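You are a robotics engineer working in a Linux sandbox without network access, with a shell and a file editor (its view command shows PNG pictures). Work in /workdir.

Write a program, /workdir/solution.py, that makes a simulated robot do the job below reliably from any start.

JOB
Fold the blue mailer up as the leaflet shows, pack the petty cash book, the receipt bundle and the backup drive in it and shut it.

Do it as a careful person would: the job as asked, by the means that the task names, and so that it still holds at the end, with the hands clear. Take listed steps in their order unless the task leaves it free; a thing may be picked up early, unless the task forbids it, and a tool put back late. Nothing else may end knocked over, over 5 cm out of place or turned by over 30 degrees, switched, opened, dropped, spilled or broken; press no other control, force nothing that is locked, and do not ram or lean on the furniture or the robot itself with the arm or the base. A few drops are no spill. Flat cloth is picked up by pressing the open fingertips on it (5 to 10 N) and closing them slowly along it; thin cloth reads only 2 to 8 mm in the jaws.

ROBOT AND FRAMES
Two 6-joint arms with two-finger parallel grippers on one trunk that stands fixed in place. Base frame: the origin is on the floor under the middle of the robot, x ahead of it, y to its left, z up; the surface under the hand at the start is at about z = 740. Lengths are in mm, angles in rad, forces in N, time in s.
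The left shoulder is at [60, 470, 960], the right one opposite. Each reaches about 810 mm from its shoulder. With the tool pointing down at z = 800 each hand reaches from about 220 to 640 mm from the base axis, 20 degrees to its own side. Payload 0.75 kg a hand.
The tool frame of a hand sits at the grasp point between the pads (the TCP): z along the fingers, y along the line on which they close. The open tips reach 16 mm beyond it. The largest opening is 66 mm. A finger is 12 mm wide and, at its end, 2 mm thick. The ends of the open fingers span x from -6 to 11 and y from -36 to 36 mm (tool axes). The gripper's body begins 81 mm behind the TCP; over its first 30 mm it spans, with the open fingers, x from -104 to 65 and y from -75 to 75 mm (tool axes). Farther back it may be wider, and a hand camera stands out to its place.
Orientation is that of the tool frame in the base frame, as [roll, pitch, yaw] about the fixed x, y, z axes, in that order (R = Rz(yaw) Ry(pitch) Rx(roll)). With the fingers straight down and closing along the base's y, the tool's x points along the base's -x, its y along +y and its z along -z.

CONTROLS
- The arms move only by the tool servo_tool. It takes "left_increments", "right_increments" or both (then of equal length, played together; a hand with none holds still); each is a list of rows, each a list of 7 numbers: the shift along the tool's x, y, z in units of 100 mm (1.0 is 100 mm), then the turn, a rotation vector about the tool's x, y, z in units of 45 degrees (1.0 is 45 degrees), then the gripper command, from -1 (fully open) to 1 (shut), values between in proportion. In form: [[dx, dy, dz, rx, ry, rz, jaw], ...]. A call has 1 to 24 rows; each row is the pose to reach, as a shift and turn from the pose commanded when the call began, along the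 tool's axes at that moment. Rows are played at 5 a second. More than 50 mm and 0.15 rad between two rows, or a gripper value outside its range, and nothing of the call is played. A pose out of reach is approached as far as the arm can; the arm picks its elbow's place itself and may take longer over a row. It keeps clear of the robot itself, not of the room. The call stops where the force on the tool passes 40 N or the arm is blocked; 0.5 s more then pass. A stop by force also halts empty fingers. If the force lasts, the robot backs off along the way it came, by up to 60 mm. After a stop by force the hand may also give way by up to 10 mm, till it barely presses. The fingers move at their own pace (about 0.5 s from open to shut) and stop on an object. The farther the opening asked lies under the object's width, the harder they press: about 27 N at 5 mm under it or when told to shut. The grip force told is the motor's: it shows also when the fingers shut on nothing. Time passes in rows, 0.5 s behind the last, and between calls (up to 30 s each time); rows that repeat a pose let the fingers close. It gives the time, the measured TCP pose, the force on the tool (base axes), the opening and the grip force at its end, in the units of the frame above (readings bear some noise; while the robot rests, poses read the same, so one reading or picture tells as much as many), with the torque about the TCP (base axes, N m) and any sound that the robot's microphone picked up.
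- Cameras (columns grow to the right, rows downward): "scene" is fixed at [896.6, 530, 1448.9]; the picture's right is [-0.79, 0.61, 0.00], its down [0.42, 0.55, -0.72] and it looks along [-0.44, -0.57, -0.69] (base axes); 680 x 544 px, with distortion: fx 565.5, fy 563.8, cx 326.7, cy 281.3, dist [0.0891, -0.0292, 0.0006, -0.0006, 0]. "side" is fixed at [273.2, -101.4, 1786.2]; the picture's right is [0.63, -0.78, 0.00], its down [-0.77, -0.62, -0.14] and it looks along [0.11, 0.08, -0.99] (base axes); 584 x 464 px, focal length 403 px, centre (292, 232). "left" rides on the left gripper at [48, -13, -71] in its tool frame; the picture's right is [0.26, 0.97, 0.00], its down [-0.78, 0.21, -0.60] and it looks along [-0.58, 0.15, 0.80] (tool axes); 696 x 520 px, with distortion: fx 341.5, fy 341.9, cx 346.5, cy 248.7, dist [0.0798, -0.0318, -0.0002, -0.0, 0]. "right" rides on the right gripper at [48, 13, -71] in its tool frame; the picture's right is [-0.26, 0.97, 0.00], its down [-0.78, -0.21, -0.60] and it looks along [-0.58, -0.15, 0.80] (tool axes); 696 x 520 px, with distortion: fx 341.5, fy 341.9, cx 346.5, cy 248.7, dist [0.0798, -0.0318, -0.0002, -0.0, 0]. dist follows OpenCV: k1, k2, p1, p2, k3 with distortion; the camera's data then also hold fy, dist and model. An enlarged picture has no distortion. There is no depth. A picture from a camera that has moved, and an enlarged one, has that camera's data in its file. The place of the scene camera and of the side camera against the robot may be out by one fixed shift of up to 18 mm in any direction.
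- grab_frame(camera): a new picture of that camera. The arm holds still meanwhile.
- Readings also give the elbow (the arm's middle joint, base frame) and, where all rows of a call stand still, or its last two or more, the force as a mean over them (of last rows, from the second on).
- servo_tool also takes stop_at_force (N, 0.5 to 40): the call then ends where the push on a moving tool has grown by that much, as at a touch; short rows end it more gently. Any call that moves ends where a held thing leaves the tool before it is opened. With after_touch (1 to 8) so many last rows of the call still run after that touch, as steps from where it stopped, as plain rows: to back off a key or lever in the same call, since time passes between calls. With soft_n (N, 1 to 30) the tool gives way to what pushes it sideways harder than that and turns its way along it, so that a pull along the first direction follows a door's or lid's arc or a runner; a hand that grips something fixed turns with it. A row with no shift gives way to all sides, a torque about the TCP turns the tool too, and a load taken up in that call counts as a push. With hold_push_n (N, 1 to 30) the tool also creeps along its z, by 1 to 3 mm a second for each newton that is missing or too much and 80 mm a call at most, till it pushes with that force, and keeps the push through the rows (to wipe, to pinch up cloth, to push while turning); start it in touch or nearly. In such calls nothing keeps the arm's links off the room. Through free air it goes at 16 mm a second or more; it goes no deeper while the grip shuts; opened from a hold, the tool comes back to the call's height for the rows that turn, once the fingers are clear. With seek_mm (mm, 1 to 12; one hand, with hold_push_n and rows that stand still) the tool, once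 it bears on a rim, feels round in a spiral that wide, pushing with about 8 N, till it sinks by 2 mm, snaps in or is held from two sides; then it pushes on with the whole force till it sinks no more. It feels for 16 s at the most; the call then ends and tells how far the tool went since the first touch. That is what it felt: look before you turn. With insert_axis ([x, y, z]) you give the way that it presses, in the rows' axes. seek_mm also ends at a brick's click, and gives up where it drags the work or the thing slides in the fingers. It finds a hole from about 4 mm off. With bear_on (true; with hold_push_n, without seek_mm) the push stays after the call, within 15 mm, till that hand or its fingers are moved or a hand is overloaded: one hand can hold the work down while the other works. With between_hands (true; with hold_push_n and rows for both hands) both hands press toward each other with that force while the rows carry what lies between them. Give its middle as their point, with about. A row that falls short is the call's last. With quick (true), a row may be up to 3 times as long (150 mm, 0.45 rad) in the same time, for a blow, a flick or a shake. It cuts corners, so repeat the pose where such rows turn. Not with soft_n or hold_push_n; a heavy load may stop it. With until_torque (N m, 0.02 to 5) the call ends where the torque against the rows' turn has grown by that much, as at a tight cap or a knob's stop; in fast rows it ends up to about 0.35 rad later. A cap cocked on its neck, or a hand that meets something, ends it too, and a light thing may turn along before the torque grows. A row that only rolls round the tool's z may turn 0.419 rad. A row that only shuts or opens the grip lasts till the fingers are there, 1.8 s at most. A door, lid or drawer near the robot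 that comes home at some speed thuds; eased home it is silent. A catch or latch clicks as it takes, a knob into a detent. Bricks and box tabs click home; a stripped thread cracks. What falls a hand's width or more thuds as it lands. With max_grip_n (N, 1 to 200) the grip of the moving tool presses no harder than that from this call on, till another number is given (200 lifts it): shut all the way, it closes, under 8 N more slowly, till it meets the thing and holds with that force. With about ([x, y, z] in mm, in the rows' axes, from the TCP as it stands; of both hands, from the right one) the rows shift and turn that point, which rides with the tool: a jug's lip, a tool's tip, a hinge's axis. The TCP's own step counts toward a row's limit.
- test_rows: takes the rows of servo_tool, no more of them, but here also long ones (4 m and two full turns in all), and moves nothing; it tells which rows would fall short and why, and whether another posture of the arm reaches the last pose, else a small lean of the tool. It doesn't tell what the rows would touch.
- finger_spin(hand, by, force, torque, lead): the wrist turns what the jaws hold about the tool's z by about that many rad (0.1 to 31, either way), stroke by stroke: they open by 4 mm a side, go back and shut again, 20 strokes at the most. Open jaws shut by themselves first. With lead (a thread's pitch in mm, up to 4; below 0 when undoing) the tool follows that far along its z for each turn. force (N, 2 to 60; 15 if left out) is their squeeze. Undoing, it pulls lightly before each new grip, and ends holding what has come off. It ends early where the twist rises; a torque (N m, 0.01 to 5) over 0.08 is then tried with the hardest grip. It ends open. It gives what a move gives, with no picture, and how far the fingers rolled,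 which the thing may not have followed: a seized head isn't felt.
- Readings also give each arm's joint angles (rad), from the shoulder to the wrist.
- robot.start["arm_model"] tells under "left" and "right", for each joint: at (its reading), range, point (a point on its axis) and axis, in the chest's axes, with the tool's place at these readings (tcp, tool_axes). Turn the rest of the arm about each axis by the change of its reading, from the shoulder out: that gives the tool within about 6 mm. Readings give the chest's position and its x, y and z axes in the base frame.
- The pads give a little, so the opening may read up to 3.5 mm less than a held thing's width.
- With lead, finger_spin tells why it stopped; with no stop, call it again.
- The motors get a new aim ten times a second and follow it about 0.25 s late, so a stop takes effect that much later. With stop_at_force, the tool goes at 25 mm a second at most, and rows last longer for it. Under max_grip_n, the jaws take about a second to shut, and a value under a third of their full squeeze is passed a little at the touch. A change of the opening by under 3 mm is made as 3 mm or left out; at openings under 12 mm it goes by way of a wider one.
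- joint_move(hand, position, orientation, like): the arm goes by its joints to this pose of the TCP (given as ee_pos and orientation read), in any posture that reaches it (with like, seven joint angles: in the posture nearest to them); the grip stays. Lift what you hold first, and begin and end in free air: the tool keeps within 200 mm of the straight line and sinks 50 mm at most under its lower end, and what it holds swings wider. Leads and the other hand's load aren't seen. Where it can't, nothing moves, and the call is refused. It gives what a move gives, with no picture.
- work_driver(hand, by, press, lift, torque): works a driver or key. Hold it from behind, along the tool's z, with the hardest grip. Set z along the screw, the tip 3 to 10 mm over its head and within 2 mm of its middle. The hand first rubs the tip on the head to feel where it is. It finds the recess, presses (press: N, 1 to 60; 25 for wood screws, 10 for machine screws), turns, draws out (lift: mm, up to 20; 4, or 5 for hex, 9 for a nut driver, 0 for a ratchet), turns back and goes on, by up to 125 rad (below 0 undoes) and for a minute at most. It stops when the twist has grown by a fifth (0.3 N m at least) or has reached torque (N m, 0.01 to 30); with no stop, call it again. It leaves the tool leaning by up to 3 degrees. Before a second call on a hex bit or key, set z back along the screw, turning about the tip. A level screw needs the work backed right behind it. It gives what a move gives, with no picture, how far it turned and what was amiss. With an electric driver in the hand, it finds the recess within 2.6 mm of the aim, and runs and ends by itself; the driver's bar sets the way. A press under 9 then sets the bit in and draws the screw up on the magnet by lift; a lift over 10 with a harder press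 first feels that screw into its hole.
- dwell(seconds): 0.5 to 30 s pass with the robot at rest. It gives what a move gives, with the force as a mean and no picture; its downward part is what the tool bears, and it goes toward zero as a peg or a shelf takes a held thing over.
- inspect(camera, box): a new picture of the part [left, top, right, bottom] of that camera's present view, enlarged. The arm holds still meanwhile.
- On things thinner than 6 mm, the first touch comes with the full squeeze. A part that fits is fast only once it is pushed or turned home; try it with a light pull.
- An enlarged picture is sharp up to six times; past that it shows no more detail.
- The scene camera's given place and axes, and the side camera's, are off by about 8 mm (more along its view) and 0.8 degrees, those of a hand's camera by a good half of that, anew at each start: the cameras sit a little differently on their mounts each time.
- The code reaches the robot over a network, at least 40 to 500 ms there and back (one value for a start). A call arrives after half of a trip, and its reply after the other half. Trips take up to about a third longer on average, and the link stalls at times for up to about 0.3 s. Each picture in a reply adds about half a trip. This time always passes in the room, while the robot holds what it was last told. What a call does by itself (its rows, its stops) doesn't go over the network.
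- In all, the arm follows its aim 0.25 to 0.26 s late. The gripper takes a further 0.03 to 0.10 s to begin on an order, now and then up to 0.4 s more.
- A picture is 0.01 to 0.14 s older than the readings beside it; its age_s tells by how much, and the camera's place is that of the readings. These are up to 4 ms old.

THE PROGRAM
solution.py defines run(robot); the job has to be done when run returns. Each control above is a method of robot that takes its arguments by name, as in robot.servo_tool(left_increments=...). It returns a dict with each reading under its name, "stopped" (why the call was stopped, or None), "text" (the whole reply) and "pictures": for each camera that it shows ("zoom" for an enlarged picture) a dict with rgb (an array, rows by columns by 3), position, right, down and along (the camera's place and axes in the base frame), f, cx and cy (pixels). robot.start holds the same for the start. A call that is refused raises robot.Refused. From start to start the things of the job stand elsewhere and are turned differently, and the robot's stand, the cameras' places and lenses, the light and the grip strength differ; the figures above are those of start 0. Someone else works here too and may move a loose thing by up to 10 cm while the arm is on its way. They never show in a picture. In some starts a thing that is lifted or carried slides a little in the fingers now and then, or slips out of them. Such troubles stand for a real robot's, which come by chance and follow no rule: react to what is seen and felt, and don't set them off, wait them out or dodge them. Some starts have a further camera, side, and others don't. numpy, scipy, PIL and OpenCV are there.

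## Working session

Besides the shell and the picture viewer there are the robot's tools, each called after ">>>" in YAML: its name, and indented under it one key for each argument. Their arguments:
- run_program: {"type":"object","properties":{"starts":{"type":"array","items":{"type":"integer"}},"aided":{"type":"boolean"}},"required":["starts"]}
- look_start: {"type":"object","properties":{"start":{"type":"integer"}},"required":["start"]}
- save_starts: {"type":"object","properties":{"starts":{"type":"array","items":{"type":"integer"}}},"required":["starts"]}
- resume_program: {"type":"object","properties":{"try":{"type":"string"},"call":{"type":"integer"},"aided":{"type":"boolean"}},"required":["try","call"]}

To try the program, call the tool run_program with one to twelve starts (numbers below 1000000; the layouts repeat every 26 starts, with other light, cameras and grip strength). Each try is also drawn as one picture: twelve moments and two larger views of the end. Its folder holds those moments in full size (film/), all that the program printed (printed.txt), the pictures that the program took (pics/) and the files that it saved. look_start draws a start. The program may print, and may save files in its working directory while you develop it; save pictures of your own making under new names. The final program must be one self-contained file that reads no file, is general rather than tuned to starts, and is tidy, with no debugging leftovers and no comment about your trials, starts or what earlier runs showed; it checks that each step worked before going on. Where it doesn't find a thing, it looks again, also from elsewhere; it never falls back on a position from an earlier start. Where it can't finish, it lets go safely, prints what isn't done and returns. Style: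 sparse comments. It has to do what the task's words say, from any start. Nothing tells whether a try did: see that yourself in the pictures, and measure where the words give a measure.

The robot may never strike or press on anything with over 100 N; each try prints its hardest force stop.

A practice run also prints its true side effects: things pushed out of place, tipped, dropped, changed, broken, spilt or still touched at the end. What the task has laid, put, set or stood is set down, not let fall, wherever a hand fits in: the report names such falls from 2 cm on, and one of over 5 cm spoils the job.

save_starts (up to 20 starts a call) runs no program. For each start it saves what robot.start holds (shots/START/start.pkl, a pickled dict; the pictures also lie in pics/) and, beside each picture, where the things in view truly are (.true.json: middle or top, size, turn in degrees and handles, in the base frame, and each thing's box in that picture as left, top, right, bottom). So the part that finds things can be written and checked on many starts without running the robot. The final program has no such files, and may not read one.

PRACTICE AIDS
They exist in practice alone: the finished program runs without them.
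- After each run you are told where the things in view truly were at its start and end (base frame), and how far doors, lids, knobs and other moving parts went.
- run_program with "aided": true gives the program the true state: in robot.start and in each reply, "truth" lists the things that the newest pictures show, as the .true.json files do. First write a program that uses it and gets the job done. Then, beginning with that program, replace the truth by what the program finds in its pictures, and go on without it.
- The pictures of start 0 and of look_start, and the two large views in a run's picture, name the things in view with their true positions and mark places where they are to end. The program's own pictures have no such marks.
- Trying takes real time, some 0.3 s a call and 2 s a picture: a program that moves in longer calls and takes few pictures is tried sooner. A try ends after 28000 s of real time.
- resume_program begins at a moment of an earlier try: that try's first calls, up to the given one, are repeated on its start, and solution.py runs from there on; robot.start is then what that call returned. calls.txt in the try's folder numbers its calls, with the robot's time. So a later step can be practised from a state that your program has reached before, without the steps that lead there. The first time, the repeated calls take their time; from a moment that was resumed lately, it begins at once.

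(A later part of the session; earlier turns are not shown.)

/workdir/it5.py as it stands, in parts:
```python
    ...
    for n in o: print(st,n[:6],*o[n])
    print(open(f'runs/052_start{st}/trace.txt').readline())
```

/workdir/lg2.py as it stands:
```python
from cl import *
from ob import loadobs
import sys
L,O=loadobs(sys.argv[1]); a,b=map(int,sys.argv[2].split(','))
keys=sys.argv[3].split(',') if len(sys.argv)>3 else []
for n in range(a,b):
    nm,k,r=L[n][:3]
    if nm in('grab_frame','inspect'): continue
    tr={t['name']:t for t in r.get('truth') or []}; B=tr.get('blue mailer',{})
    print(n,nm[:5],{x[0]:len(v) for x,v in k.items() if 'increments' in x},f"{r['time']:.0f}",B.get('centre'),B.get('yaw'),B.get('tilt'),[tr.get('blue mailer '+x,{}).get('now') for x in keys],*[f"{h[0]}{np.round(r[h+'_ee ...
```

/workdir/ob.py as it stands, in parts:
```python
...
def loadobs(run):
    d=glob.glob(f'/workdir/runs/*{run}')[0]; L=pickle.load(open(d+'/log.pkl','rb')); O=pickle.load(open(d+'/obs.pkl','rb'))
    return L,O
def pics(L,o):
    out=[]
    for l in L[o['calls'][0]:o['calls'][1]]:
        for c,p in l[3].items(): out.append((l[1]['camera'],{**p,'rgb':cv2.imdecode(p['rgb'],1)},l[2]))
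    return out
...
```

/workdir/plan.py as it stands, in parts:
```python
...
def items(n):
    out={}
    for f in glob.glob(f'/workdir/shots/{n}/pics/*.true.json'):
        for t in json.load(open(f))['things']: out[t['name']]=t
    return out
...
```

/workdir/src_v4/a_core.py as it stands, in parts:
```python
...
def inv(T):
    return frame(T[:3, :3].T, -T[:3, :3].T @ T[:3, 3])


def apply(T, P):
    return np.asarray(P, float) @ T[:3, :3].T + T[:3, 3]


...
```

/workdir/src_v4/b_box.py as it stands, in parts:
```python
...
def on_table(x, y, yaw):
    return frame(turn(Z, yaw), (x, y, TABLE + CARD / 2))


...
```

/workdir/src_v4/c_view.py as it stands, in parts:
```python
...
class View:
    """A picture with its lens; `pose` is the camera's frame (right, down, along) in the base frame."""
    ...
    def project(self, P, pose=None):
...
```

```bash
cd /workdir; cat ob.py; cat x_common.py | head -60; cat > q1.py <<'E'
from cl import *
from ob import loadobs
import sys,re
L,O=loadobs(sys.argv[1])
for n,l in enumerate(L):
    t=l[2].get('text','') if isinstance(l[2],dict) else ''
    if 'click' in t or 'heard' in t: print(n,l[0],l[2].get('time'),re.findall('heard.*',t))
for i in map(int,sys.argv[2].split(',')):
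    print(i,O[i]['calls'],O[i]['tag'],{k:round(v,1) for k,v in O[i]['angles'].items()})
E
python3 q1.py 069_start93 69,70,71,72,73,74,75,76,52,53,54,55
```

```text
from dev import *
def loadobs(run):
    d=glob.glob(f'/workdir/runs/*{run}')[0]; L=pickle.load(open(d+'/log.pkl','rb')); O=pickle.load(open(d+'/obs.pkl','rb'))
    return L,O
def pics(L,o):
    out=[]
    for l in L[o['calls'][0]:o['calls'][1]]:
        for c,p in l[3].items(): out.append((l[1]['camera'],{**p,'rgb':cv2.imdecode(p['rgb'],1)},l[2]))
    return out
if __name__=='__main__':
    L,O=loadobs(sys.argv[1])
    if len(sys.argv)==2:
        print(' | '.join(f"{i} {o['tag'].strip()}" for i,o in enumerate(O))); sys.exit()
    cams=sys.argv[3].split(',') if len(sys.argv)>3 else ['scene','side','left','right']; rows=[]; w=int(sys.argv[4]) if len(sys.argv)>4 else 480
    for i in sys.argv[2].split(','):
        o=O[int(i)]; r=[]
        for c,p,_ in pics(L,o):
            if c in cams:
                im=cv2.resize(p['rgb'][...,::-1],(w,w*3//4),interpolation=cv2.INTER_AREA); cv2.putText(im,f"{i} {o['tag'].strip()} {c}",(4,16),0,0.5,(0,255,255),1); r.append(im)
        while len(r)<len(cams): r.append(np.zeros_like(r[0]))
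        rows.append(np.hstack(r[-len(cams):]))
    cv2.imwrite('tmp/ob.png',np.vstack(rows))
class W:
    def __init__(s,place): s.T=frame(turn(Z,place[2]),(place[0],place[1],TABLE))
    def at(w,s,p,heading,tilt,spin,finger=0):
        T=w.T@hand_pose(s,np.array(p,float),heading,tilt,spin)
        return T@frame(None,(0,-s*finger,0))
def zoom(robot,rig,cam,p,half):
    v=View(robot.first[cam]) if hasattr(robot,'__dict__') and 'first' in robot.__dict__ else None
    T=rig.fixed[cam]; pc=pickle.load(open(f'/workdir/shots/{START}/start.pkl','rb'))['pictures'][cam]; v=View(pc); v.pose=T
    c=v.project(np.array(p,float)); r=half*v.focal[0]/apply(inv(v.pose),p)[2]
    robot.inspect(camera=cam,box=[int(max(0,c[0]-r*1.25)),int(max(0,c[1]-r)),int(min(v.size[0],c[0]+r*1.25)),int(min(v.size[1],c[1]+r))])
def rep(rig,h,tag):
    q=rig.motors(h); qc=solve_arm(SIDE[h],rig.aim[h],q); J=jacobian(SIDE[h],q)
    tau=J.T@np.r_[rig.force(h)/1000,rig.now[h+'_moment']]
    print(tag,'tip',apply(rig.pose(h),TIP),'dq',np.degrees(q-qc)[:5].round(2).tolist(),'tau',tau[:5].round(1).tolist(),'F',rig.force(h).round().astype(int))
def txt(rig): print('   ',[l for l in rig.now['text'].split('\n') if not l.startswith(('left_','right_','chest','left joints','right joints','time'))])
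def tipof(rig,h,f=0): return apply(rig.pose(h),TIP+Y*f*(rig.width(h)/2+1))
def down_axis(rig,h): return (rig.aim[h][:3,:3].T@-Z).tolist()
GAUGE=vec(-3.8,-3.5,-0.2)
def wtrue(robot):
    b=robot.truth['blue mailer']; return W(vec(b['centre'][0],b['centre'][1],b['yaw']+90)+GAUGE)
def local(rig,h,w,f=0): return apply(inv(w.T),apply(rig.pose(h),TIP+Y*SIDE[h]*f*rig.width(h)/2))*vec(1,SIDE[h],1)
def hold(robot,rig,h,w,p,att,depth=8):
    s=SIDE[h]; H=lambda z: w.at(s,(*p,z),*att)
    rig.go(h,(H(90),SHUT),H(14)); rig.settle(h,within=2,tries=2); rig.go(h,H(3-depth),step=3)
def edge_lift(robot,rig,h,w,hinge,n,L,end,att,f,shrink=3,grip=3,out=6):
    s=SIDE[h]; hinge=vec(*hinge,0); n=vec(*n,0)
    P=lambda r,z: w.at(s,hinge+n*r+Z*z,*att,33*f)
    rig.go(h,(P(L+out,50),OPEN),P(L+out,10)); rig.settle(h,tries=3)
    rig.go(h,P(L+out,-2),step=2); z0=local(rig,h,w,f)[2]; robot.tell(f'down {local(rig,h,w,f)}',rig,h)
    rig.go(h,P(L+out,z0-1),step=2)
    rig.go(h,(P(L+out,z0-1),SHUT),max_grip_n=grip); robot.tell(f'shut {local(rig,h,w,f)}',rig,h)
    rs=lambda a: L-shrink*a/end
    rig.go(h,P(L+out-1,z0+4),*[P(rs(a)*cosd(a)+out-1,z0+3+rs(a)*sind(a)) for a in np.linspace(0,end,7)[1:]],step=3)
    robot.tell(f'lifted {local(rig,h,w,f)}',rig,h)
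    rig.go(h,(rig.goal[h],OPEN),max_grip_n=200); rig.go(h,rig.goal[h]); robot.tell('free',rig,h)
def hold(robot,rig,h,w,p,att,F=14,high=90):
    s=SIDE[h]; H=lambda z: w.at(s,(*p,z),*att)
    rig.go(h,(H(high),SHUT),H(14)); rig.go(h,H(1),step=3); rig.press({h:-F*Z})
def unhold(rig,h,up=40):
    rig.relax(h); rig.go(h,frame(None,Z*10)@rig.goal[h],frame(None,Z*up)@rig.goal[h],step=10)
def edge_lift(robot,rig,h,w,hinge,n,L,end,att,f,shrink=3,grip=3,out=6):
    s=SIDE[h]; hinge=vec(*hinge,0); n=vec(*n,0)
    P=lambda r,z: w.at(s,hinge+n*r+Z*z,*att,33*f)
    rig.go(h,(P(L+out,50),OPEN),P(L+out,10)); rig.settle(h,tries=3)
    rig.go(h,P(L+out,-2),step=2); z0=local(rig,h,w,f)[2]; robot.tell(f'down {local(rig,h,w,f)}',rig,h)
    rig.relax(h,0.1)
    rig.send({h:[(rig.aim[h],SHUT)]},max_grip_n=grip); robot.tell(f'shut {local(rig,h,w,f)}',rig,h)
    rs=lambda a: L-shrink*a/end
    rig.go(h,P(L+out-1,z0+4),*[P(rs(a)*cosd(a)+out-1,z0+3+rs(a)*sind(a)) for a in np.linspace(0,end,7)[1:]],step=3)
    robot.tell(f'lifted {local(rig,h,w,f)}',rig,h)
def pl(robot):
    b=robot.truth['blue mailer']; return vec(b['centre'][0],b['centre'][1],b['yaw']+90)+GAUGE
def drag(robot,rig,a,b,uv,F=8,att=(-75,14,-75)):
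    a,b=vec(*a),vec(*b)
    H=lambda p,z:{h:W(p).at(SIDE[h],(*uv,z),*att) for h in HANDS}
    rig.move({h:[(H(a,110)[h],SHUT),H(a,14)[h]] for h in HANDS})
    rig.move({h:[H(a,1)[h]] for h in HANDS},step=3); rig.press({h:-F*Z for h in HANDS}); robot.tell('pressed',rig,*HANDS)
    rig.move({h:[H(a+(b-a)*t,1)[h] for t in (.25,.5,.75,1)] for h in HANDS},step=6); robot.tell(f'dragged {b}',rig,*HANDS)
    for h in HANDS: rig.relax(h)
    rig.move({h:[frame(None,Z*10)@rig.goal[h],frame(None,Z*110)@rig.goal[h]] for h in HANDS},step=15); robot.tell('up',rig,*HANDS)
504 servo_tool 829.5 ['heard: click, click']
69 (641, 645) roll {'front': 88.2, 'back': np.float64(89.9), 'lid': np.float64(1.8), 'tuck': np.float64(-0.4), 'earBL': 89.6, 'earFL': 89.5, 'wingL': np.float64(-0.9), 'outerL': 89.2, 'topL': 98.2, 'innerL': 61.3, 'earBR': 89.6, 'earFR': 89.6, 'wingR': np.float64(2.2), 'outerR': 89.6, 'topR': 93.7, 'innerR': 85.7}
70 (646, 650) pinched {'front': 87.7, 'back': np.float64(89.9), 'lid': np.float64(1.8), 'tuck': np.float64(-0.4), 'earBL': 89.6, 'earFL': 89.6, 'wingL': np.float64(-0.9), 'outerL': 90.0, 'topL': 70.3, 'innerL': 109.8, 'earBR': 89.6, 'earFR': 89.6, 'wingR': np.float64(2.2), 'outerR': 89.6, 'topR': 93.7, 'innerR': 85.7}
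71 (652, 656) rocked {'front': 87.8, 'back': np.float64(89.9), 'lid': np.float64(1.8), 'tuck': np.float64(-0.4), 'earBL': 90.0, 'earFL': 90.0, 'wingL': np.float64(-0.9), 'outerL': 90.4, 'topL': 79.5, 'innerL': 100.8, 'earBR': 89.6, 'earFR': 89.6, 'wingR': np.float64(2.2), 'outerR': 89.6, 'topR': 93.7, 'innerR': 85.7}
72 (658, 662) rocked {'front': 88.0, 'back': np.float64(89.9), 'lid': np.float64(1.8), 'tuck': np.float64(-0.4), 'earBL': 90.0, 'earFL': 90.0, 'wingL': np.float64(-0.9), 'outerL': 90.4, 'topL': 81.6, 'innerL': 98.8, 'earBR': 89.6, 'earFR': 89.6, 'wingR': np.float64(2.2), 'outerR': 89.6, 'topR': 93.7, 'innerR': 85.7}
73 (664, 668) rocked {'front': 88.1, 'back': np.float64(89.9), 'lid': np.float64(1.8), 'tuck': np.float64(-0.4), 'earBL': 89.9, 'earFL': 90.0, 'wingL': np.float64(-0.9), 'outerL': 90.4, 'topL': 81.9, 'innerL': 98.5, 'earBR': 89.6, 'earFR': 89.6, 'wingR': np.float64(2.2), 'outerR': 89.6, 'topR': 93.7, 'innerR': 85.7}
74 (672, 676) obs {'front': 89.2, 'back': 89.8, 'lid': 1.1, 'tuck': np.float64(0.8), 'earBL': np.float64(80.9), 'earFL': 89.6, 'wingL': np.float64(-1.3), 'outerL': np.float64(86.8), 'topL': np.float64(92.6), 'innerL': 97.5, 'earBR': 89.6, 'earFR': 89.6, 'wingR': 1.2, 'outerR': 89.6, 'topR': 93.7, 'innerR': 85.7}
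75 (684, 688) pressed {'front': 89.4, 'back': np.float64(89.3), 'lid': np.float64(2.0), 'tuck': np.float64(0.8), 'earBL': 89.6, 'earFL': 89.6, 'wingL': np.float64(-1.3), 'outerL': 89.6, 'topL': 94.8, 'innerL': 85.5, 'earBR': 89.6, 'earFR': 89.6, 'wingR': np.float64(1.9), 'outerR': 89.6, 'topR': 93.7, 'innerR': 85.7}
76 (691, 695) obs {'front': 89.4, 'back': 89.8, 'lid': 1.1, 'tuck': np.float64(0.8), 'earBL': np.float64(80.3), 'earFL': 89.6, 'wingL': np.float64(-1.3), 'outerL': np.float64(86.7), 'topL': np.float64(93.6), 'innerL': 85.6, 'earBR': 89.6, 'earFR': 89.6, 'wingR': 1.2, 'outerR': 89.6, 'topR': 93.7, 'innerR': 85.7}
52 (499, 503) rocked {'front': 86.6, 'back': 89.6, 'lid': np.float64(1.9), 'tuck': np.float64(-0.3), 'earBL': 87.1, 'earFL': 86.8, 'wingL': np.float64(17.9), 'outerL': 0.0, 'topL': 0.8, 'innerL': np.float64(1.7), 'earBR': 90.0, 'earFR': 90.0, 'wingR': np.float64(1.7), 'outerR': 90.4, 'topR': 79.2, 'innerR': 101.2}
53 (505, 509) rocked {'front': 86.7, 'back': 89.7, 'lid': np.float64(1.9), 'tuck': np.float64(-0.3), 'earBL': 87.1, 'earFL': 86.8, 'wingL': np.float64(17.9), 'outerL': 0.0, 'topL': 0.8, 'innerL': np.float64(1.7), 'earBR': 90.0, 'earFR': 90.0, 'wingR': np.float64(1.7), 'outerR': 90.4, 'topR': 81.2, 'innerR': 99.1}
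54 (513, 517) obs {'front': 87.9, 'back': 89.7, 'lid': 1.1, 'tuck': np.float64(0.4), 'earBL': 87.1, 'earFL': 86.8, 'wingL': 16.8, 'outerL': 0.0, 'topL': 0.8, 'innerL': -0.0, 'earBR': np.float64(83.5), 'earFR': 89.6, 'wingR': np.float64(1.9), 'outerR': np.float64(88.3), 'topR': np.float64(92.6), 'innerR': 97.7}
55 (525, 529) pressed {'front': 88.0, 'back': 89.7, 'lid': np.float64(2.0), 'tuck': np.float64(0.4), 'earBL': 87.1, 'earFL': 86.8, 'wingL': np.float64(18.7), 'outerL': 0.0, 'topL': np.float64(0.6), 'innerL': np.float64(1.5), 'earBR': 89.6, 'earFR': 89.6, 'wingR': 1.3, 'outerR': 89.6, 'topR': 94.9, 'innerR': 85.4}
```

```bash
cd /workdir; python3 lg2.py 069_start66 826,900 'lid,tuck flap,left lid wing,right lid wing' 2>&1 | cut -c1-230; python3 - <<'E'
from cl import *
from ob import loadobs
L,O=loadobs('069_start66')
print([t['name'] for t in L[860][2]['truth']])
E
```

```text
829 servo {'l': 12} 1499 [392.0, 1.0, 741.0] -89.0 0 [-1.4, 0.0, 91.5, 92.4] l[ 456   87 1043]F[-8  6 -4] r[ 405 -122  830]F[ 0  0 14] 
830 servo {'l': 7} 1502 [392.0, 1.0, 741.0] -89.0 0 [-0.1, 1.4, 91.5, 92.4] l[458  56 992]F[0 0 7] r[ 405 -122  830]F[ 1  1 14] 
835 servo {'l': 23} 1510 [393.0, 0.0, 741.0] -89.0 0 [1.5, 97.9, 91.5, 92.4] l[384  33 936]F[-4  4  6] r[ 405 -122  830]F[ 0  2 15] 
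836 dwell {} 1515 [393.0, 0.0, 741.0] -89.0 0 [1.1, 98.5, 91.5, 92.4] l[385  33 936]F[-2  5  4] r[ 405 -122  830]F[-1  0 14] 
841 servo {'l': 9} 1520 [393.0, 0.0, 741.0] -89.0 0 [1.1, 57.6, 91.5, 92.4] l[403  42 976]F[ 0 -3  0] r[ 405 -122  830]F[-1  0 15] 
842 servo {'l': 6} 1523 [393.0, 0.0, 741.0] -89.0 0 [1.1, 57.2, 91.5, 92.4] l[ 353   75 1010]F[ 4 -6 -2] r[ 405 -122  830]F[ 0  1 14] 
843 servo {'l': 12} 1526 [393.0, 0.0, 741.0] -89.0 0 [1.1, 57.2, None, 92.4] l[ 300  203 1041]F[ 4 -6  1] r[ 405 -122  830]F[ 0  0 16] 
848 servo {'r': 1} 1531 [393.0, 0.0, 741.0] -89.0 0 [1.1, 57.2, None, 92.4] l[ 299  204 1040]F[ 3 -4  0] r[ 405 -122  830]F[-1  0  2] 
849 servo {'r': 7} 1533 [393.0, 0.0, 741.0] -89.0 0 [1.1, 57.2, 91.5, 92.4] l[ 298  205 1040]F[ 3 -3 -1] r[ 404 -142  873]F[ 6  3 -5] 
850 servo {'r': 1} 1534 [393.0, 0.0, 741.0] -89.0 0 [1.1, 57.2, 91.5, 92.4] l[ 298  205 1040]F[ 2 -3 -1] r[ 404 -150  878]F[ 5  4 -5] 
851 servo {'r': 2} 1536 [393.0, 0.0, 741.0] -89.0 0 [1.1, 57.2, 91.5, 92.4] l[ 298  205 1040]F[ 2 -2 -1] r[ 403 -126  842]F[-5 -3  3] 
852 servo {'r': 1} 1537 [393.0, 0.0, 741.0] -89.0 0 [1.1, 57.2, 91.5, 92.4] l[ 298  205 1040]F[ 3 -2 -1] r[ 404 -125  842]F[-3 -3  2] 
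853 servo {'r': 1} 1538 [393.0, 0.0, 741.0] -89.0 0 [1.1, 57.2, 91.5, 92.4] l[ 298  205 1040]F[ 3 -3  0] r[ 406 -124  844]F[-2  0 -3] 
854 servo {'r': 1} 1539 [393.0, 0.0, 741.0] -89.0 0 [1.1, 57.2, 91.5, 92.4] l[ 298  205 1041]F[ 2 -3 -1] r[ 405 -125  843]F[ 4  3 -6] 
855 servo {'r': 1} 1540 [393.0, 0.0, 741.0] -89.0 0 [1.1, 57.2, 91.5, 92.4] l[ 298  205 1041]F[ 2 -2  0] r[ 405 -125  843]F[ 5  2 -5] 
856 servo {'r': 5} 1542 [393.0, 0.0, 741.0] -89.0 0 [1.1, 57.2, 91.5, 92.4] l[ 298  205 1041]F[ 1 -3 -1] r[ 406 -125  830]F[-5 -1  4] 
857 servo {'r': 3} 1544 [393.0, 0.0, 741.0] -89.0 0 [1.1, 57.2, 91.5, 92.4] l[ 298  205 1041]F[ 2 -3 -1] r[ 407 -126  829]F[ 1  0 11] 
862 servo {'l': 12} 1550 [393.0, 0.0, 741.0] -89.0 0 [1.1, 57.2, 91.5, 92.4] l[ 452   13 1013]F[-8  8 -2] r[ 404 -130  818]F[ 0 -1  3] 
863 servo {'l': 2} 1552 [393.0, 0.0, 741.0] -89.0 0 [1.1, 57.2, 91.5, 92.4] l[452  12 981]F[ 2 -1  3] r[ 404 -130  818]F[0 0 2] 
864 servo {'l': 24} 1558 [393.0, 0.0, 741.0] -89.0 0 [33.7, 80.9, 91.5, 92.4] l[377   5 918]F[ 3 -1  5] r[ 403 -130  817]F[ 0 -1  2] 
865 servo {'l': 11} 1561 [405.0, 0.0, 741.0] -89.0 0 [54.2, 89.1, 91.4, 92.3] l[363  -2 878]F[ 0 -6  4] r[ 403 -130  816]F[0 0 1] 
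866 servo {'l': 1} 1562 [412.0, 1.0, 741.0] -90.0 0 [61.8, 81.4, 91.4, 92.3] l[363  -1 867]F[-1 -3  6] r[ 403 -130  816]F[-1 -1  2] 
871 servo {'l': 12} 1568 [415.0, 1.0, 741.0] -90.0 0 [75.4, 69.2, 91.4, 92.3] l[356  -2 842]F[-2  1  5] r[ 402 -130  815]F[0 0 2] 
876 servo {'l': 5} 1572 [414.0, 1.0, 741.0] -90.0 0 [73.7, 57.5, 91.4, 92.3] l[348   2 848]F[ 1  0 -3] r[ 402 -130  815]F[-1 -2  2] 
877 servo {'l': 20} 1577 [414.0, 1.0, 741.0] -90.0 0 [86.7, 47.9, 91.4, 92.3] l[331   3 831]F[-1  5 10] r[ 402 -130  814]F[0 0 1] 
882 servo {'l': 3} 1582 [414.0, 1.0, 741.0] -90.0 0 [87.3, 40.3, 91.4, 92.3] l[331   2 830]F[ 2  1 18] r[ 402 -130  814]F[0 0 1] 
883 dwell {} 1588 [414.0, 1.0, 741.0] -90.0 0 [87.5, 33.9, 91.4, 92.3] l[331   3 829]F[ 2  0 20] r[ 402 -130  814]F[0 0 2] 
888 servo {'l': 1} 1591 [414.0, 1.0, 741.0] -90.0 0 [87.3, 40.6, 91.4, 92.3] l[330   3 829]F[  6 -11   1] r[ 402 -130  813]F[0 0 2] 
889 servo {'l': 5} 1593 [414.0, 1.0, 741.0] -90.0 0 [55.8, 46.2, 91.4, 92.3] l[331   4 907]F[-1  1 -4] r[ 401 -130  813]F[0 0 1] 
890 servo {'l': 7} 1596 [414.0, 1.0, 741.0] -90.0 0 [55.8, 46.2, 91.4, 92.3] l[ 304  202 1041]F[ 3 -4  2] r[ 401 -130  813]F[0 0 0] 
891 servo {'r': 1} 1597 [414.0, 1.0, 741.0] -90.0 0 [55.8, 46.2, 91.4, 92.3] l[ 304  204 1040]F[ 5 -5  3] r[ 401 -130  813]F[ 0  1 -2] 
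892 servo {'r': 6} 1599 [414.0, 1.0, 741.0] -90.0 0 [55.8, 46.2, 91.4, 92.3] l[ 303  204 1040]F[ 4 -3  2] r[ 400 -132  921]F[-1 -1 -4] 
893 servo {'r': 14} 1603 [414.0, 1.0, 741.0] -90.0 0 [None, 46.2, 91.4, 92.3] l[ 303  204 1040]F[ 4 -4  1] r[ 303 -211 1043]F[6 3 2] 
898 servo {'r': 15} 1610 [414.0, 1.0, 741.0] -90.0 0 [55.8, 46.2, 91.4, 92.3] l[ 303  205 1040]F[ 2 -3  0] r[ 421 -152  880]F[-6 -2  3] 
899 servo {'r': 2} 1611 [414.0, 1.0, 741.0] -90.0 0 [55.8, 46.2, 91.4, 92.3] l[ 303  205 1040]F[ 3 -2  0] r[ 423 -126  842]F[-4 -3  3] 
['blue mailer', 'petty cash book', 'blue mailer inside', 'receipt bundle', 'backup drive', 'blue mailer right wall top', 'blue mailer right outer wall', 'blue mailer right inner wall', 'blue mailer right back ear', 'blue mailer right front ear', 'blue mailer right lid wing', 'blue mailer back wall', 'blue mailer front wall', 'blue mailer lid', 'blue mailer tuck flap', 'blue mailer left wall top']
```

```bash
cd /workdir; python3 ob.py 069_start66 95,96,97 scene,side,left,right 480
```

```text
(no output)
```

View /workdir/tmp/ob.png

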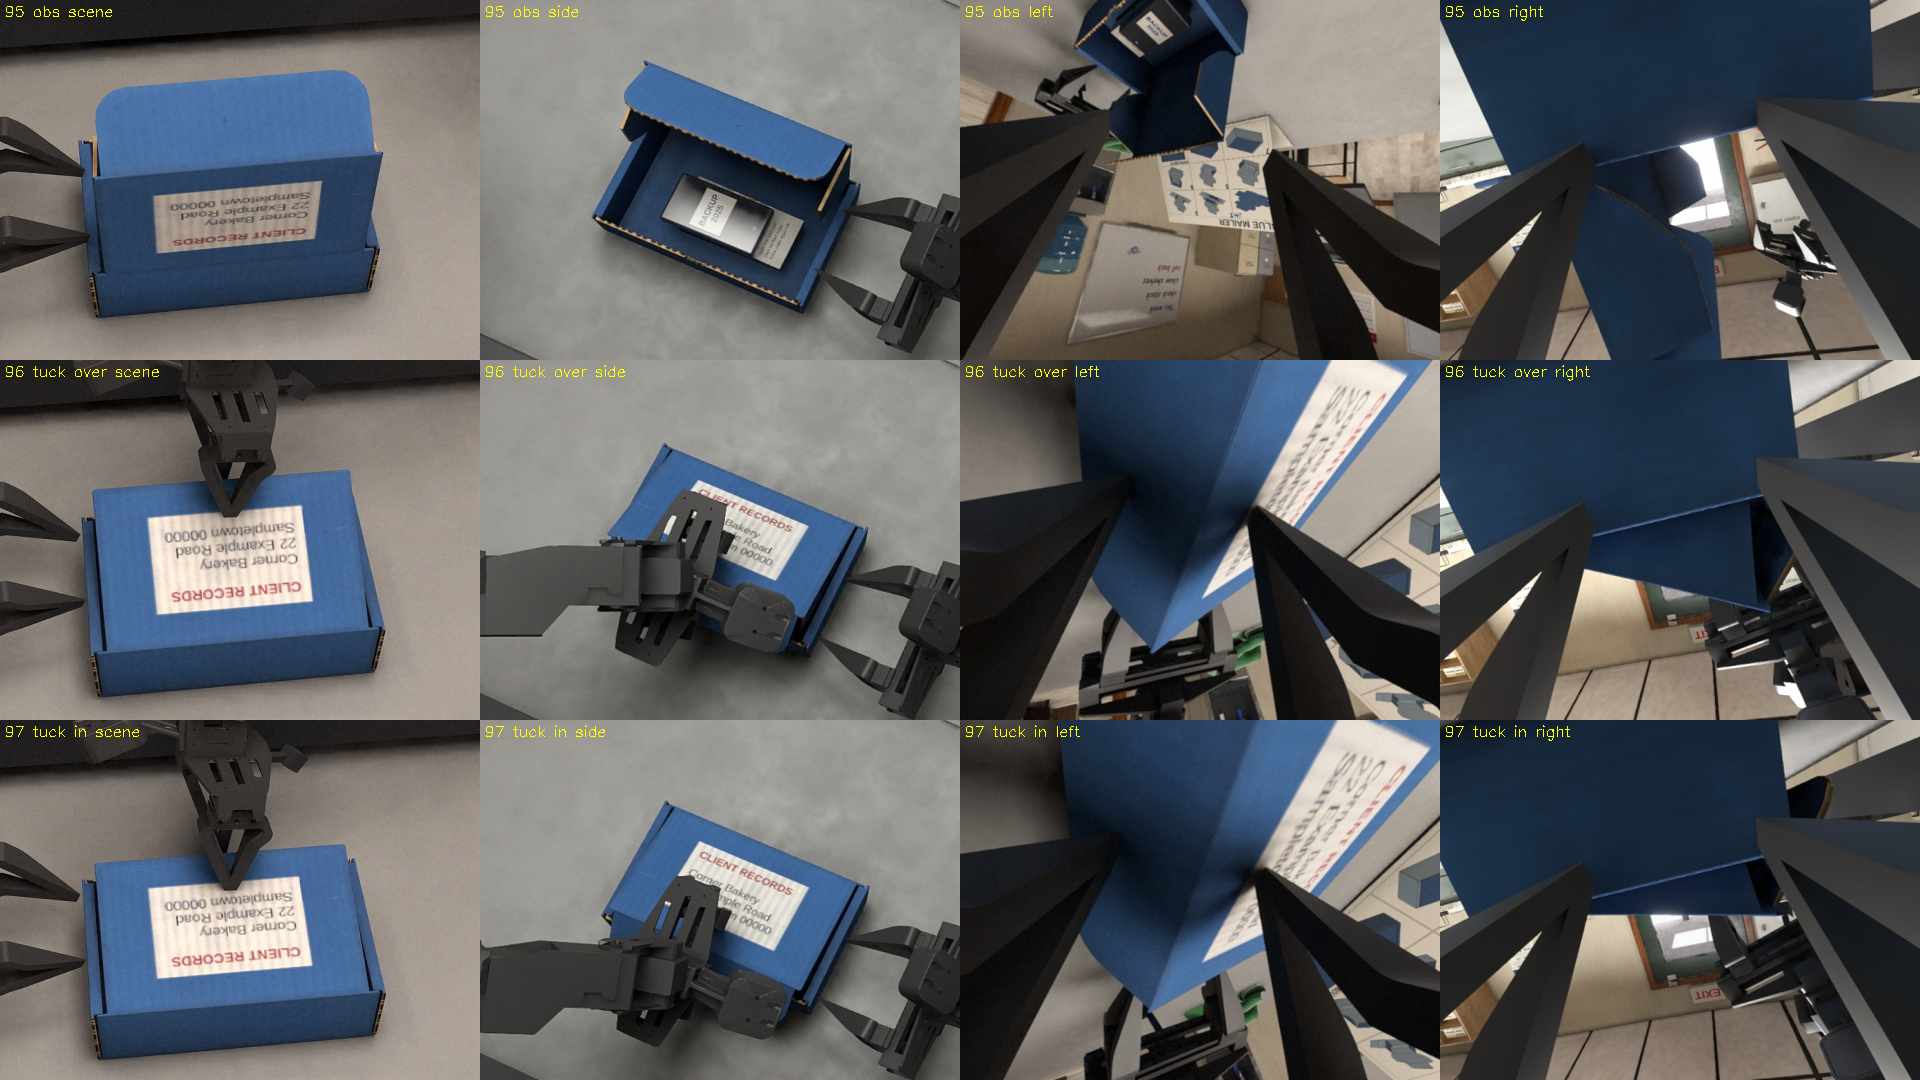

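```bash
cd /workdir; cat > q2.py <<'E'
from cl import *
from ob import loadobs,pics
import sys,re
tiles=[]
for run in sys.argv[1].split(','):
    try: L,O=loadobs(run)
    except Exception as e: print(run,e); continue
    tr=open(glob.glob(f'/workdir/runs/*{run}')[0]+'/trace.txt').read()
    for m in re.finditer(r'(tuck over).*\|r p\[(.*?)\].*?F\[(.*?)\].*#(\d+)',tr):
        o=O[int(m.group(4))]
        for c,p,_ in pics(L,o):
            if c=='scene':
                v=View(p); v.pose=o['fixed']['scene']
                G=on_table(*(o['place']+o['gauge'])); px=v.project(apply(G,(0,-106,72))); r=60*v.focal[0]/apply(inv(v.pose),apply(G,(0,-106,72)))[2]
                M=np.array([[160/r/1.0,0,0],[0,160/r,0]]); M[:,2]=160-M[:,:2]@px
                im=cv2.warpAffine(p['rgb'][...,::-1],M,(320,320),flags=cv2.INTER_CUBIC)
                im=np.clip((im/255.)**0.75*255,0,255).astype(np.uint8)
                cv2.putText(im,f"{run[4:]} {' '.join(m.group(2).split())} F{m.group(3).split()[-1]}",(4,16),0,0.5,(0,255,255),1); tiles.append(im)
while len(tiles)%6: tiles.append(np.zeros_like(tiles[0]))
cv2.imwrite('tmp/ob.png',np.vstack([np.hstack(tiles[i:i+6]) for i in range(0,len(tiles),6)]))
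E
python3 q2.py $(for s in 66 81 82 94 95 96 97 106 112 115; do printf "069_start$s,"; done | sed 's/,$//'); cat src/b_box.py
```

```text
# ---------------------------------------------------------------- the mailer

TABLE, CARD = 740.0, 2.8
HALF_U, HALF_V, HEIGHT, LID = 66.5, 108.3, 68.8, 130.2


def arc(centre, radius, a0, a1, n=5):
    return [(centre[0] + radius * cosd(a), centre[1] + radius * sind(a)) for a in np.linspace(a0, a1, n)]


def mirrored(half):
    return half + [(u, -v) for u, v in half[::-1] if v]


def build_panels():
    """name: (parent, point on the crease, crease axis, outline) on the flat blank; u runs to the lid, v to the left."""
    panels = {
        'floor': (None, None, None, mirrored([(66.5, 108.3), (-66.5, 108.3)])),
        'front': ('floor', (-66.5, 0), Y, mirrored([(-66.5, 105.3), (-135.2, 105.3)] + arc((-135.2, 0), 10.5, 90, 0))),
        'back': ('floor', (66.5, 0), -Y, mirrored([(135.3, 105.3), (66.5, 105.3)])),
        'lid': ('back', (135.3, 0), -Y, mirrored([(265.5, 97.3), (135.3, 97.3)])),
        'tuck': ('lid', (265.5, 0), -Y, mirrored(arc((307.5, 73), 19.5, 0, 90) + [(265.5, 92.5)])),
    }
    ear = [(133.5, 105.3), (130.8, 143), (118, 167.5), (73, 167.5), (70, 164.5), (70, 105.3)]
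    wing = [(258.5, 97.3), (236, 157.5), (192.5, 157.5), (177.3, 148.5), (163.7, 138.8), (150.5, 126.5), (141.3, 112.5),
            (138, 97.3)]
    for s, k in ((1, 'L'), (-1, 'R')):
        for name, parent, crease, outline in (
                ('earB', 'back', 105, ear), ('earF', 'front', 105, [(-u, v) for u, v in ear]), ('wing', 'lid', 97, wing),
                ('outer', 'floor', 108.3, [(67.7, 108.3), (67.7, 177.5), (-67.7, 177.5), (-67.7, 108.3)]),
                ('top', 'outer' + k, 177.3, [(63.6, 177.5), (63.6, 184.2), (-63.6, 184.2), (-63.6, 177.5)]),
                ('inner', 'top' + k, 184.2, [(63.6, 184.2), (60.7, 251.5), (-60.7, 251.5), (-63.6, 184.2)])):
            panels[name + k] = (parent, (0, s * crease), s * X, [(u, s * v) for u, v in outline])
    for name, (parent, point, axis, outline) in panels.items():
        outline = np.array(outline, float)
        if cv2.contourArea(outline.astype(np.float32), True) < 0:
            outline = outline[::-1]
        panels[name] = (parent, None if point is None else vec(*point, 0), axis, outline)
    return panels


PANELS = build_panels()
CREASES = [name for name in PANELS if name != 'floor']


def panel_frames(pose, angles):
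    """Where each panel's flat coordinates lie in the base frame; z = 0 is the middle of the card."""
    out = {'floor': pose}
    for name in CREASES:
        parent, point, axis, _ = PANELS[name]
        R = turn(axis, angles.get(name, 0.0))
        out[name] = out[parent] @ frame(R, point - R @ point)
    return out


def on_table(x, y, yaw):
    return frame(turn(Z, yaw), (x, y, TABLE + CARD / 2))


def inside(outline, P):
    a, b = outline, np.roll(outline, -1, 0)
    u, v = P[:, :1], P[:, 1:2]
    spans = (a[:, 1] > v) != (b[:, 1] > v)
    cross = a[:, 0] + (v - a[:, 1]) * (b[:, 0] - a[:, 0]) / np.where(b[:, 1] == a[:, 1], 1, b[:, 1] - a[:, 1])
    return (spans & (u < cross)).sum(1) % 2 == 1


def rim_samples(outline, step):
    """Points along an outline, with their outward normals."""
    points, normals = [], []
    for a, b in zip(outline, np.roll(outline, -1, 0)):
        length = np.linalg.norm(b - a)
        n = max(1, int(round(length / step)))
        points += [a + (b - a) * (i + 0.5) / n for i in range(n)]
        normals += [vec(b[1] - a[1], a[0] - b[0]) / length] * n
    return np.pad(points, ((0, 0), (0, 1))), np.pad(normals, ((0, 0), (0, 1)))


def on_blank(P):
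    return np.any([inside(p[3], P) for p in PANELS.values()], 0)


def blank_rim():
    points, normals = map(np.vstack, zip(*[rim_samples(p[3], 5) for p in PANELS.values()]))
    free = ~on_blank(points + 2 * normals) & ~on_blank(points + 5 * normals)
    return points[free], normals[free]


RIM, RIM_NORMALS = blank_rim()
```

View /workdir/tmp/ob.png

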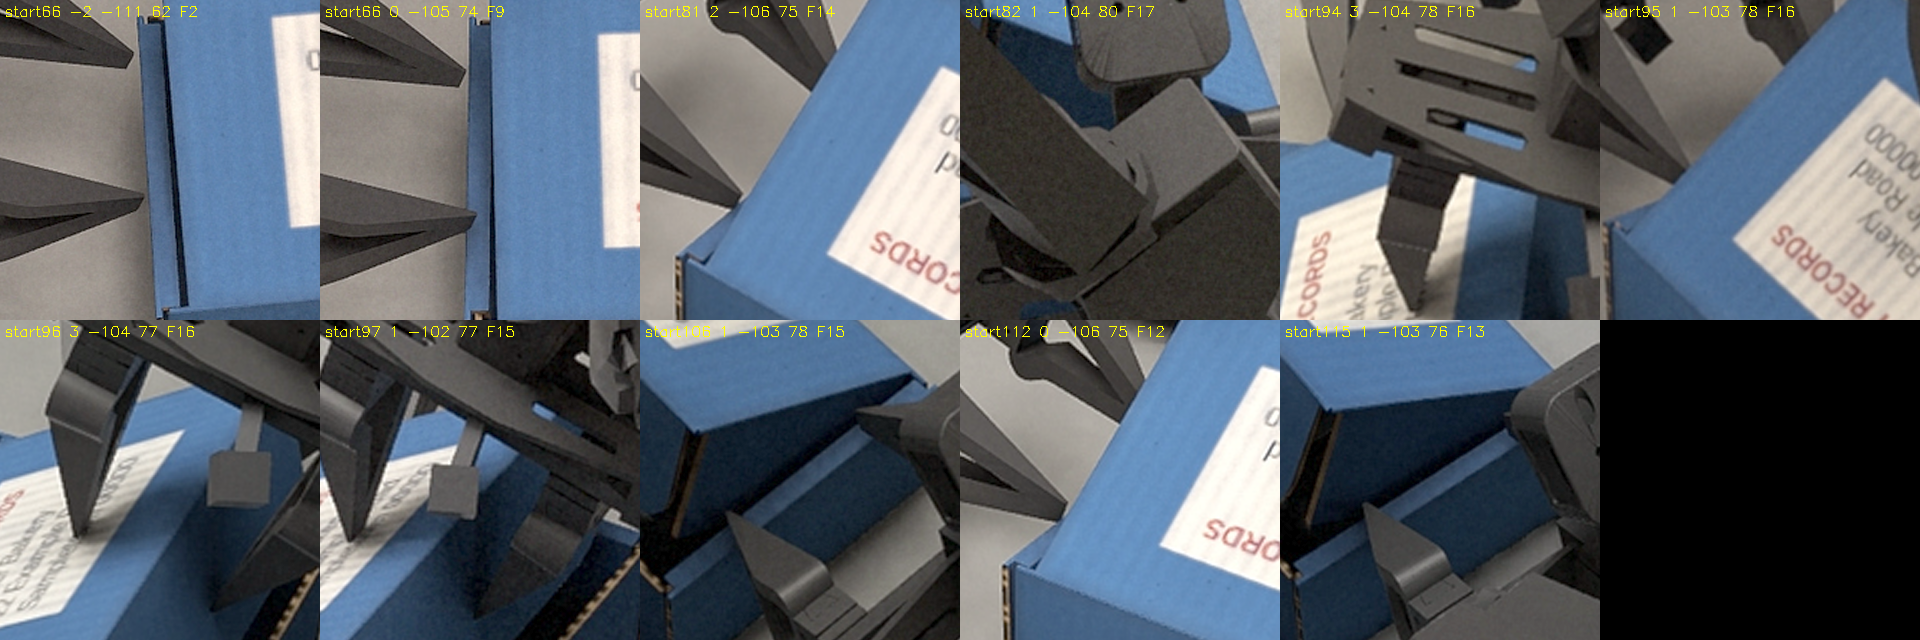

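```bash
cd /workdir; python3 ob.py 069_start104 29,30,57,60 scene,side,left,right 480; python3 q1.py 069_start104 29,30,52,55,56,57,58,59,60 | cut -c1-420 | sed 's/np.float64//g'
```

```text
783 servo_tool 1234.6 ['heard: click, click']
935 servo_tool 1472.9 ['heard: click, click']
29 (306, 310) obs {'front': 90.3, 'back': 48.6, 'lid': (0.1), 'tuck': (-0.8), 'earBL': (0.4), 'earFL': (-21.4), 'wingL': 14.7, 'outerL': (-0.2), 'topL': 1.1, 'innerL': -0.0, 'earBR': 0.0, 'earFR': -26.3, 'wingR': 0.1, 'outerR': -0.0, 'topR': 0.5, 'innerR': -0.0}
30 (313, 317) trouble {'front': (90.9), 'back': 58.5, 'lid': -0.1, 'tuck': (-0.8), 'earBL': 1.3, 'earFL': (-21.4), 'wingL': 18.6, 'outerL': 0.0, 'topL': 0.9, 'innerL': (1.1), 'earBR': -0.7, 'earFR': -26.3, 'wingR': (0.5), 'outerR': 0.5, 'topR': 1.2, 'innerR': 0.2}
52 (515, 519) obs {'front': 91.2, 'back': 91.8, 'lid': 1.4, 'tuck': (-2.1), 'earBL': 87.9, 'earFL': 84.9, 'wingL': 14.6, 'outerL': 0.0, 'topL': 0.7, 'innerL': -0.1, 'earBR': 91.3, 'earFR': 87.2, 'wingR': (1.2), 'outerR': (-0.6), 'topR': (0.6), 'innerR': (2.2)}
55 (541, 545) obs {'front': 91.2, 'back': 91.7, 'lid': 1.3, 'tuck': (-1.4), 'earBL': 87.9, 'earFL': 84.9, 'wingL': 14.6, 'outerL': 0.0, 'topL': 0.7, 'innerL': -0.1, 'earBR': 91.3, 'earFR': 87.2, 'wingR': (1.4), 'outerR': (0.6), 'topR': (12.5), 'innerR': (12.4)}
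56 (550, 554) caught {'front': 91.1, 'back': 91.7, 'lid': (2.5), 'tuck': (-1.4), 'earBL': 87.9, 'earFL': 84.9, 'wingL': (12.3), 'outerL': 0.0, 'topL': 0.7, 'innerL': (2.0), 'earBR': 91.3, 'earFR': 87.2, 'wingR': (1.4), 'outerR': 2.1, 'topR': 29.0, 'innerR': 11.3}
57 (556, 560) outer held {'front': 90.0, 'back': 76.1, 'lid': (2.5), 'tuck': (-1.4), 'earBL': 87.9, 'earFL': 84.9, 'wingL': (12.3), 'outerL': 0.7, 'topL': (0.9), 'innerL': (2.0), 'earBR': 91.3, 'earFR': 88.9, 'wingR': 9.0, 'outerR': 77.7, 'topR': 20.1, 'innerR': 5.7}
58 (563, 567) obs {'front': 90.0, 'back': 76.1, 'lid': 0.3, 'tuck': (-1.0), 'earBL': 87.9, 'earFL': 84.9, 'wingL': 14.6, 'outerL': 0.7, 'topL': 0.6, 'innerL': -0.1, 'earBR': (87.5), 'earFR': 87.3, 'wingR': (9.1), 'outerR': (41.8), 'topR': (13.8), 'innerR': 5.7}
59 (573, 577) stood up {'front': 89.9, 'back': 76.1, 'lid': (2.3), 'tuck': (-1.0), 'earBL': 87.9, 'earFL': 84.9, 'wingL': (13.6), 'outerL': 0.6, 'topL': 0.6, 'innerL': (2.1), 'earBR': 91.3, 'earFR': 89.2, 'wingR': (9.1), 'outerR': 84.2, 'topR': 21.3, 'innerR': 5.6}
60 (584, 588) top held {'front': 89.7, 'back': 80.2, 'lid': (2.3), 'tuck': (-1.0), 'earBL': 87.9, 'earFL': 84.9, 'wingL': (13.6), 'outerL': 0.5, 'topL': 0.6, 'innerL': (2.1), 'earBR': 89.3, 'earFR': 89.5, 'wingR': (9.1), 'outerR': 88.7, 'topR': 51.1, 'innerR': 94.8}
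```

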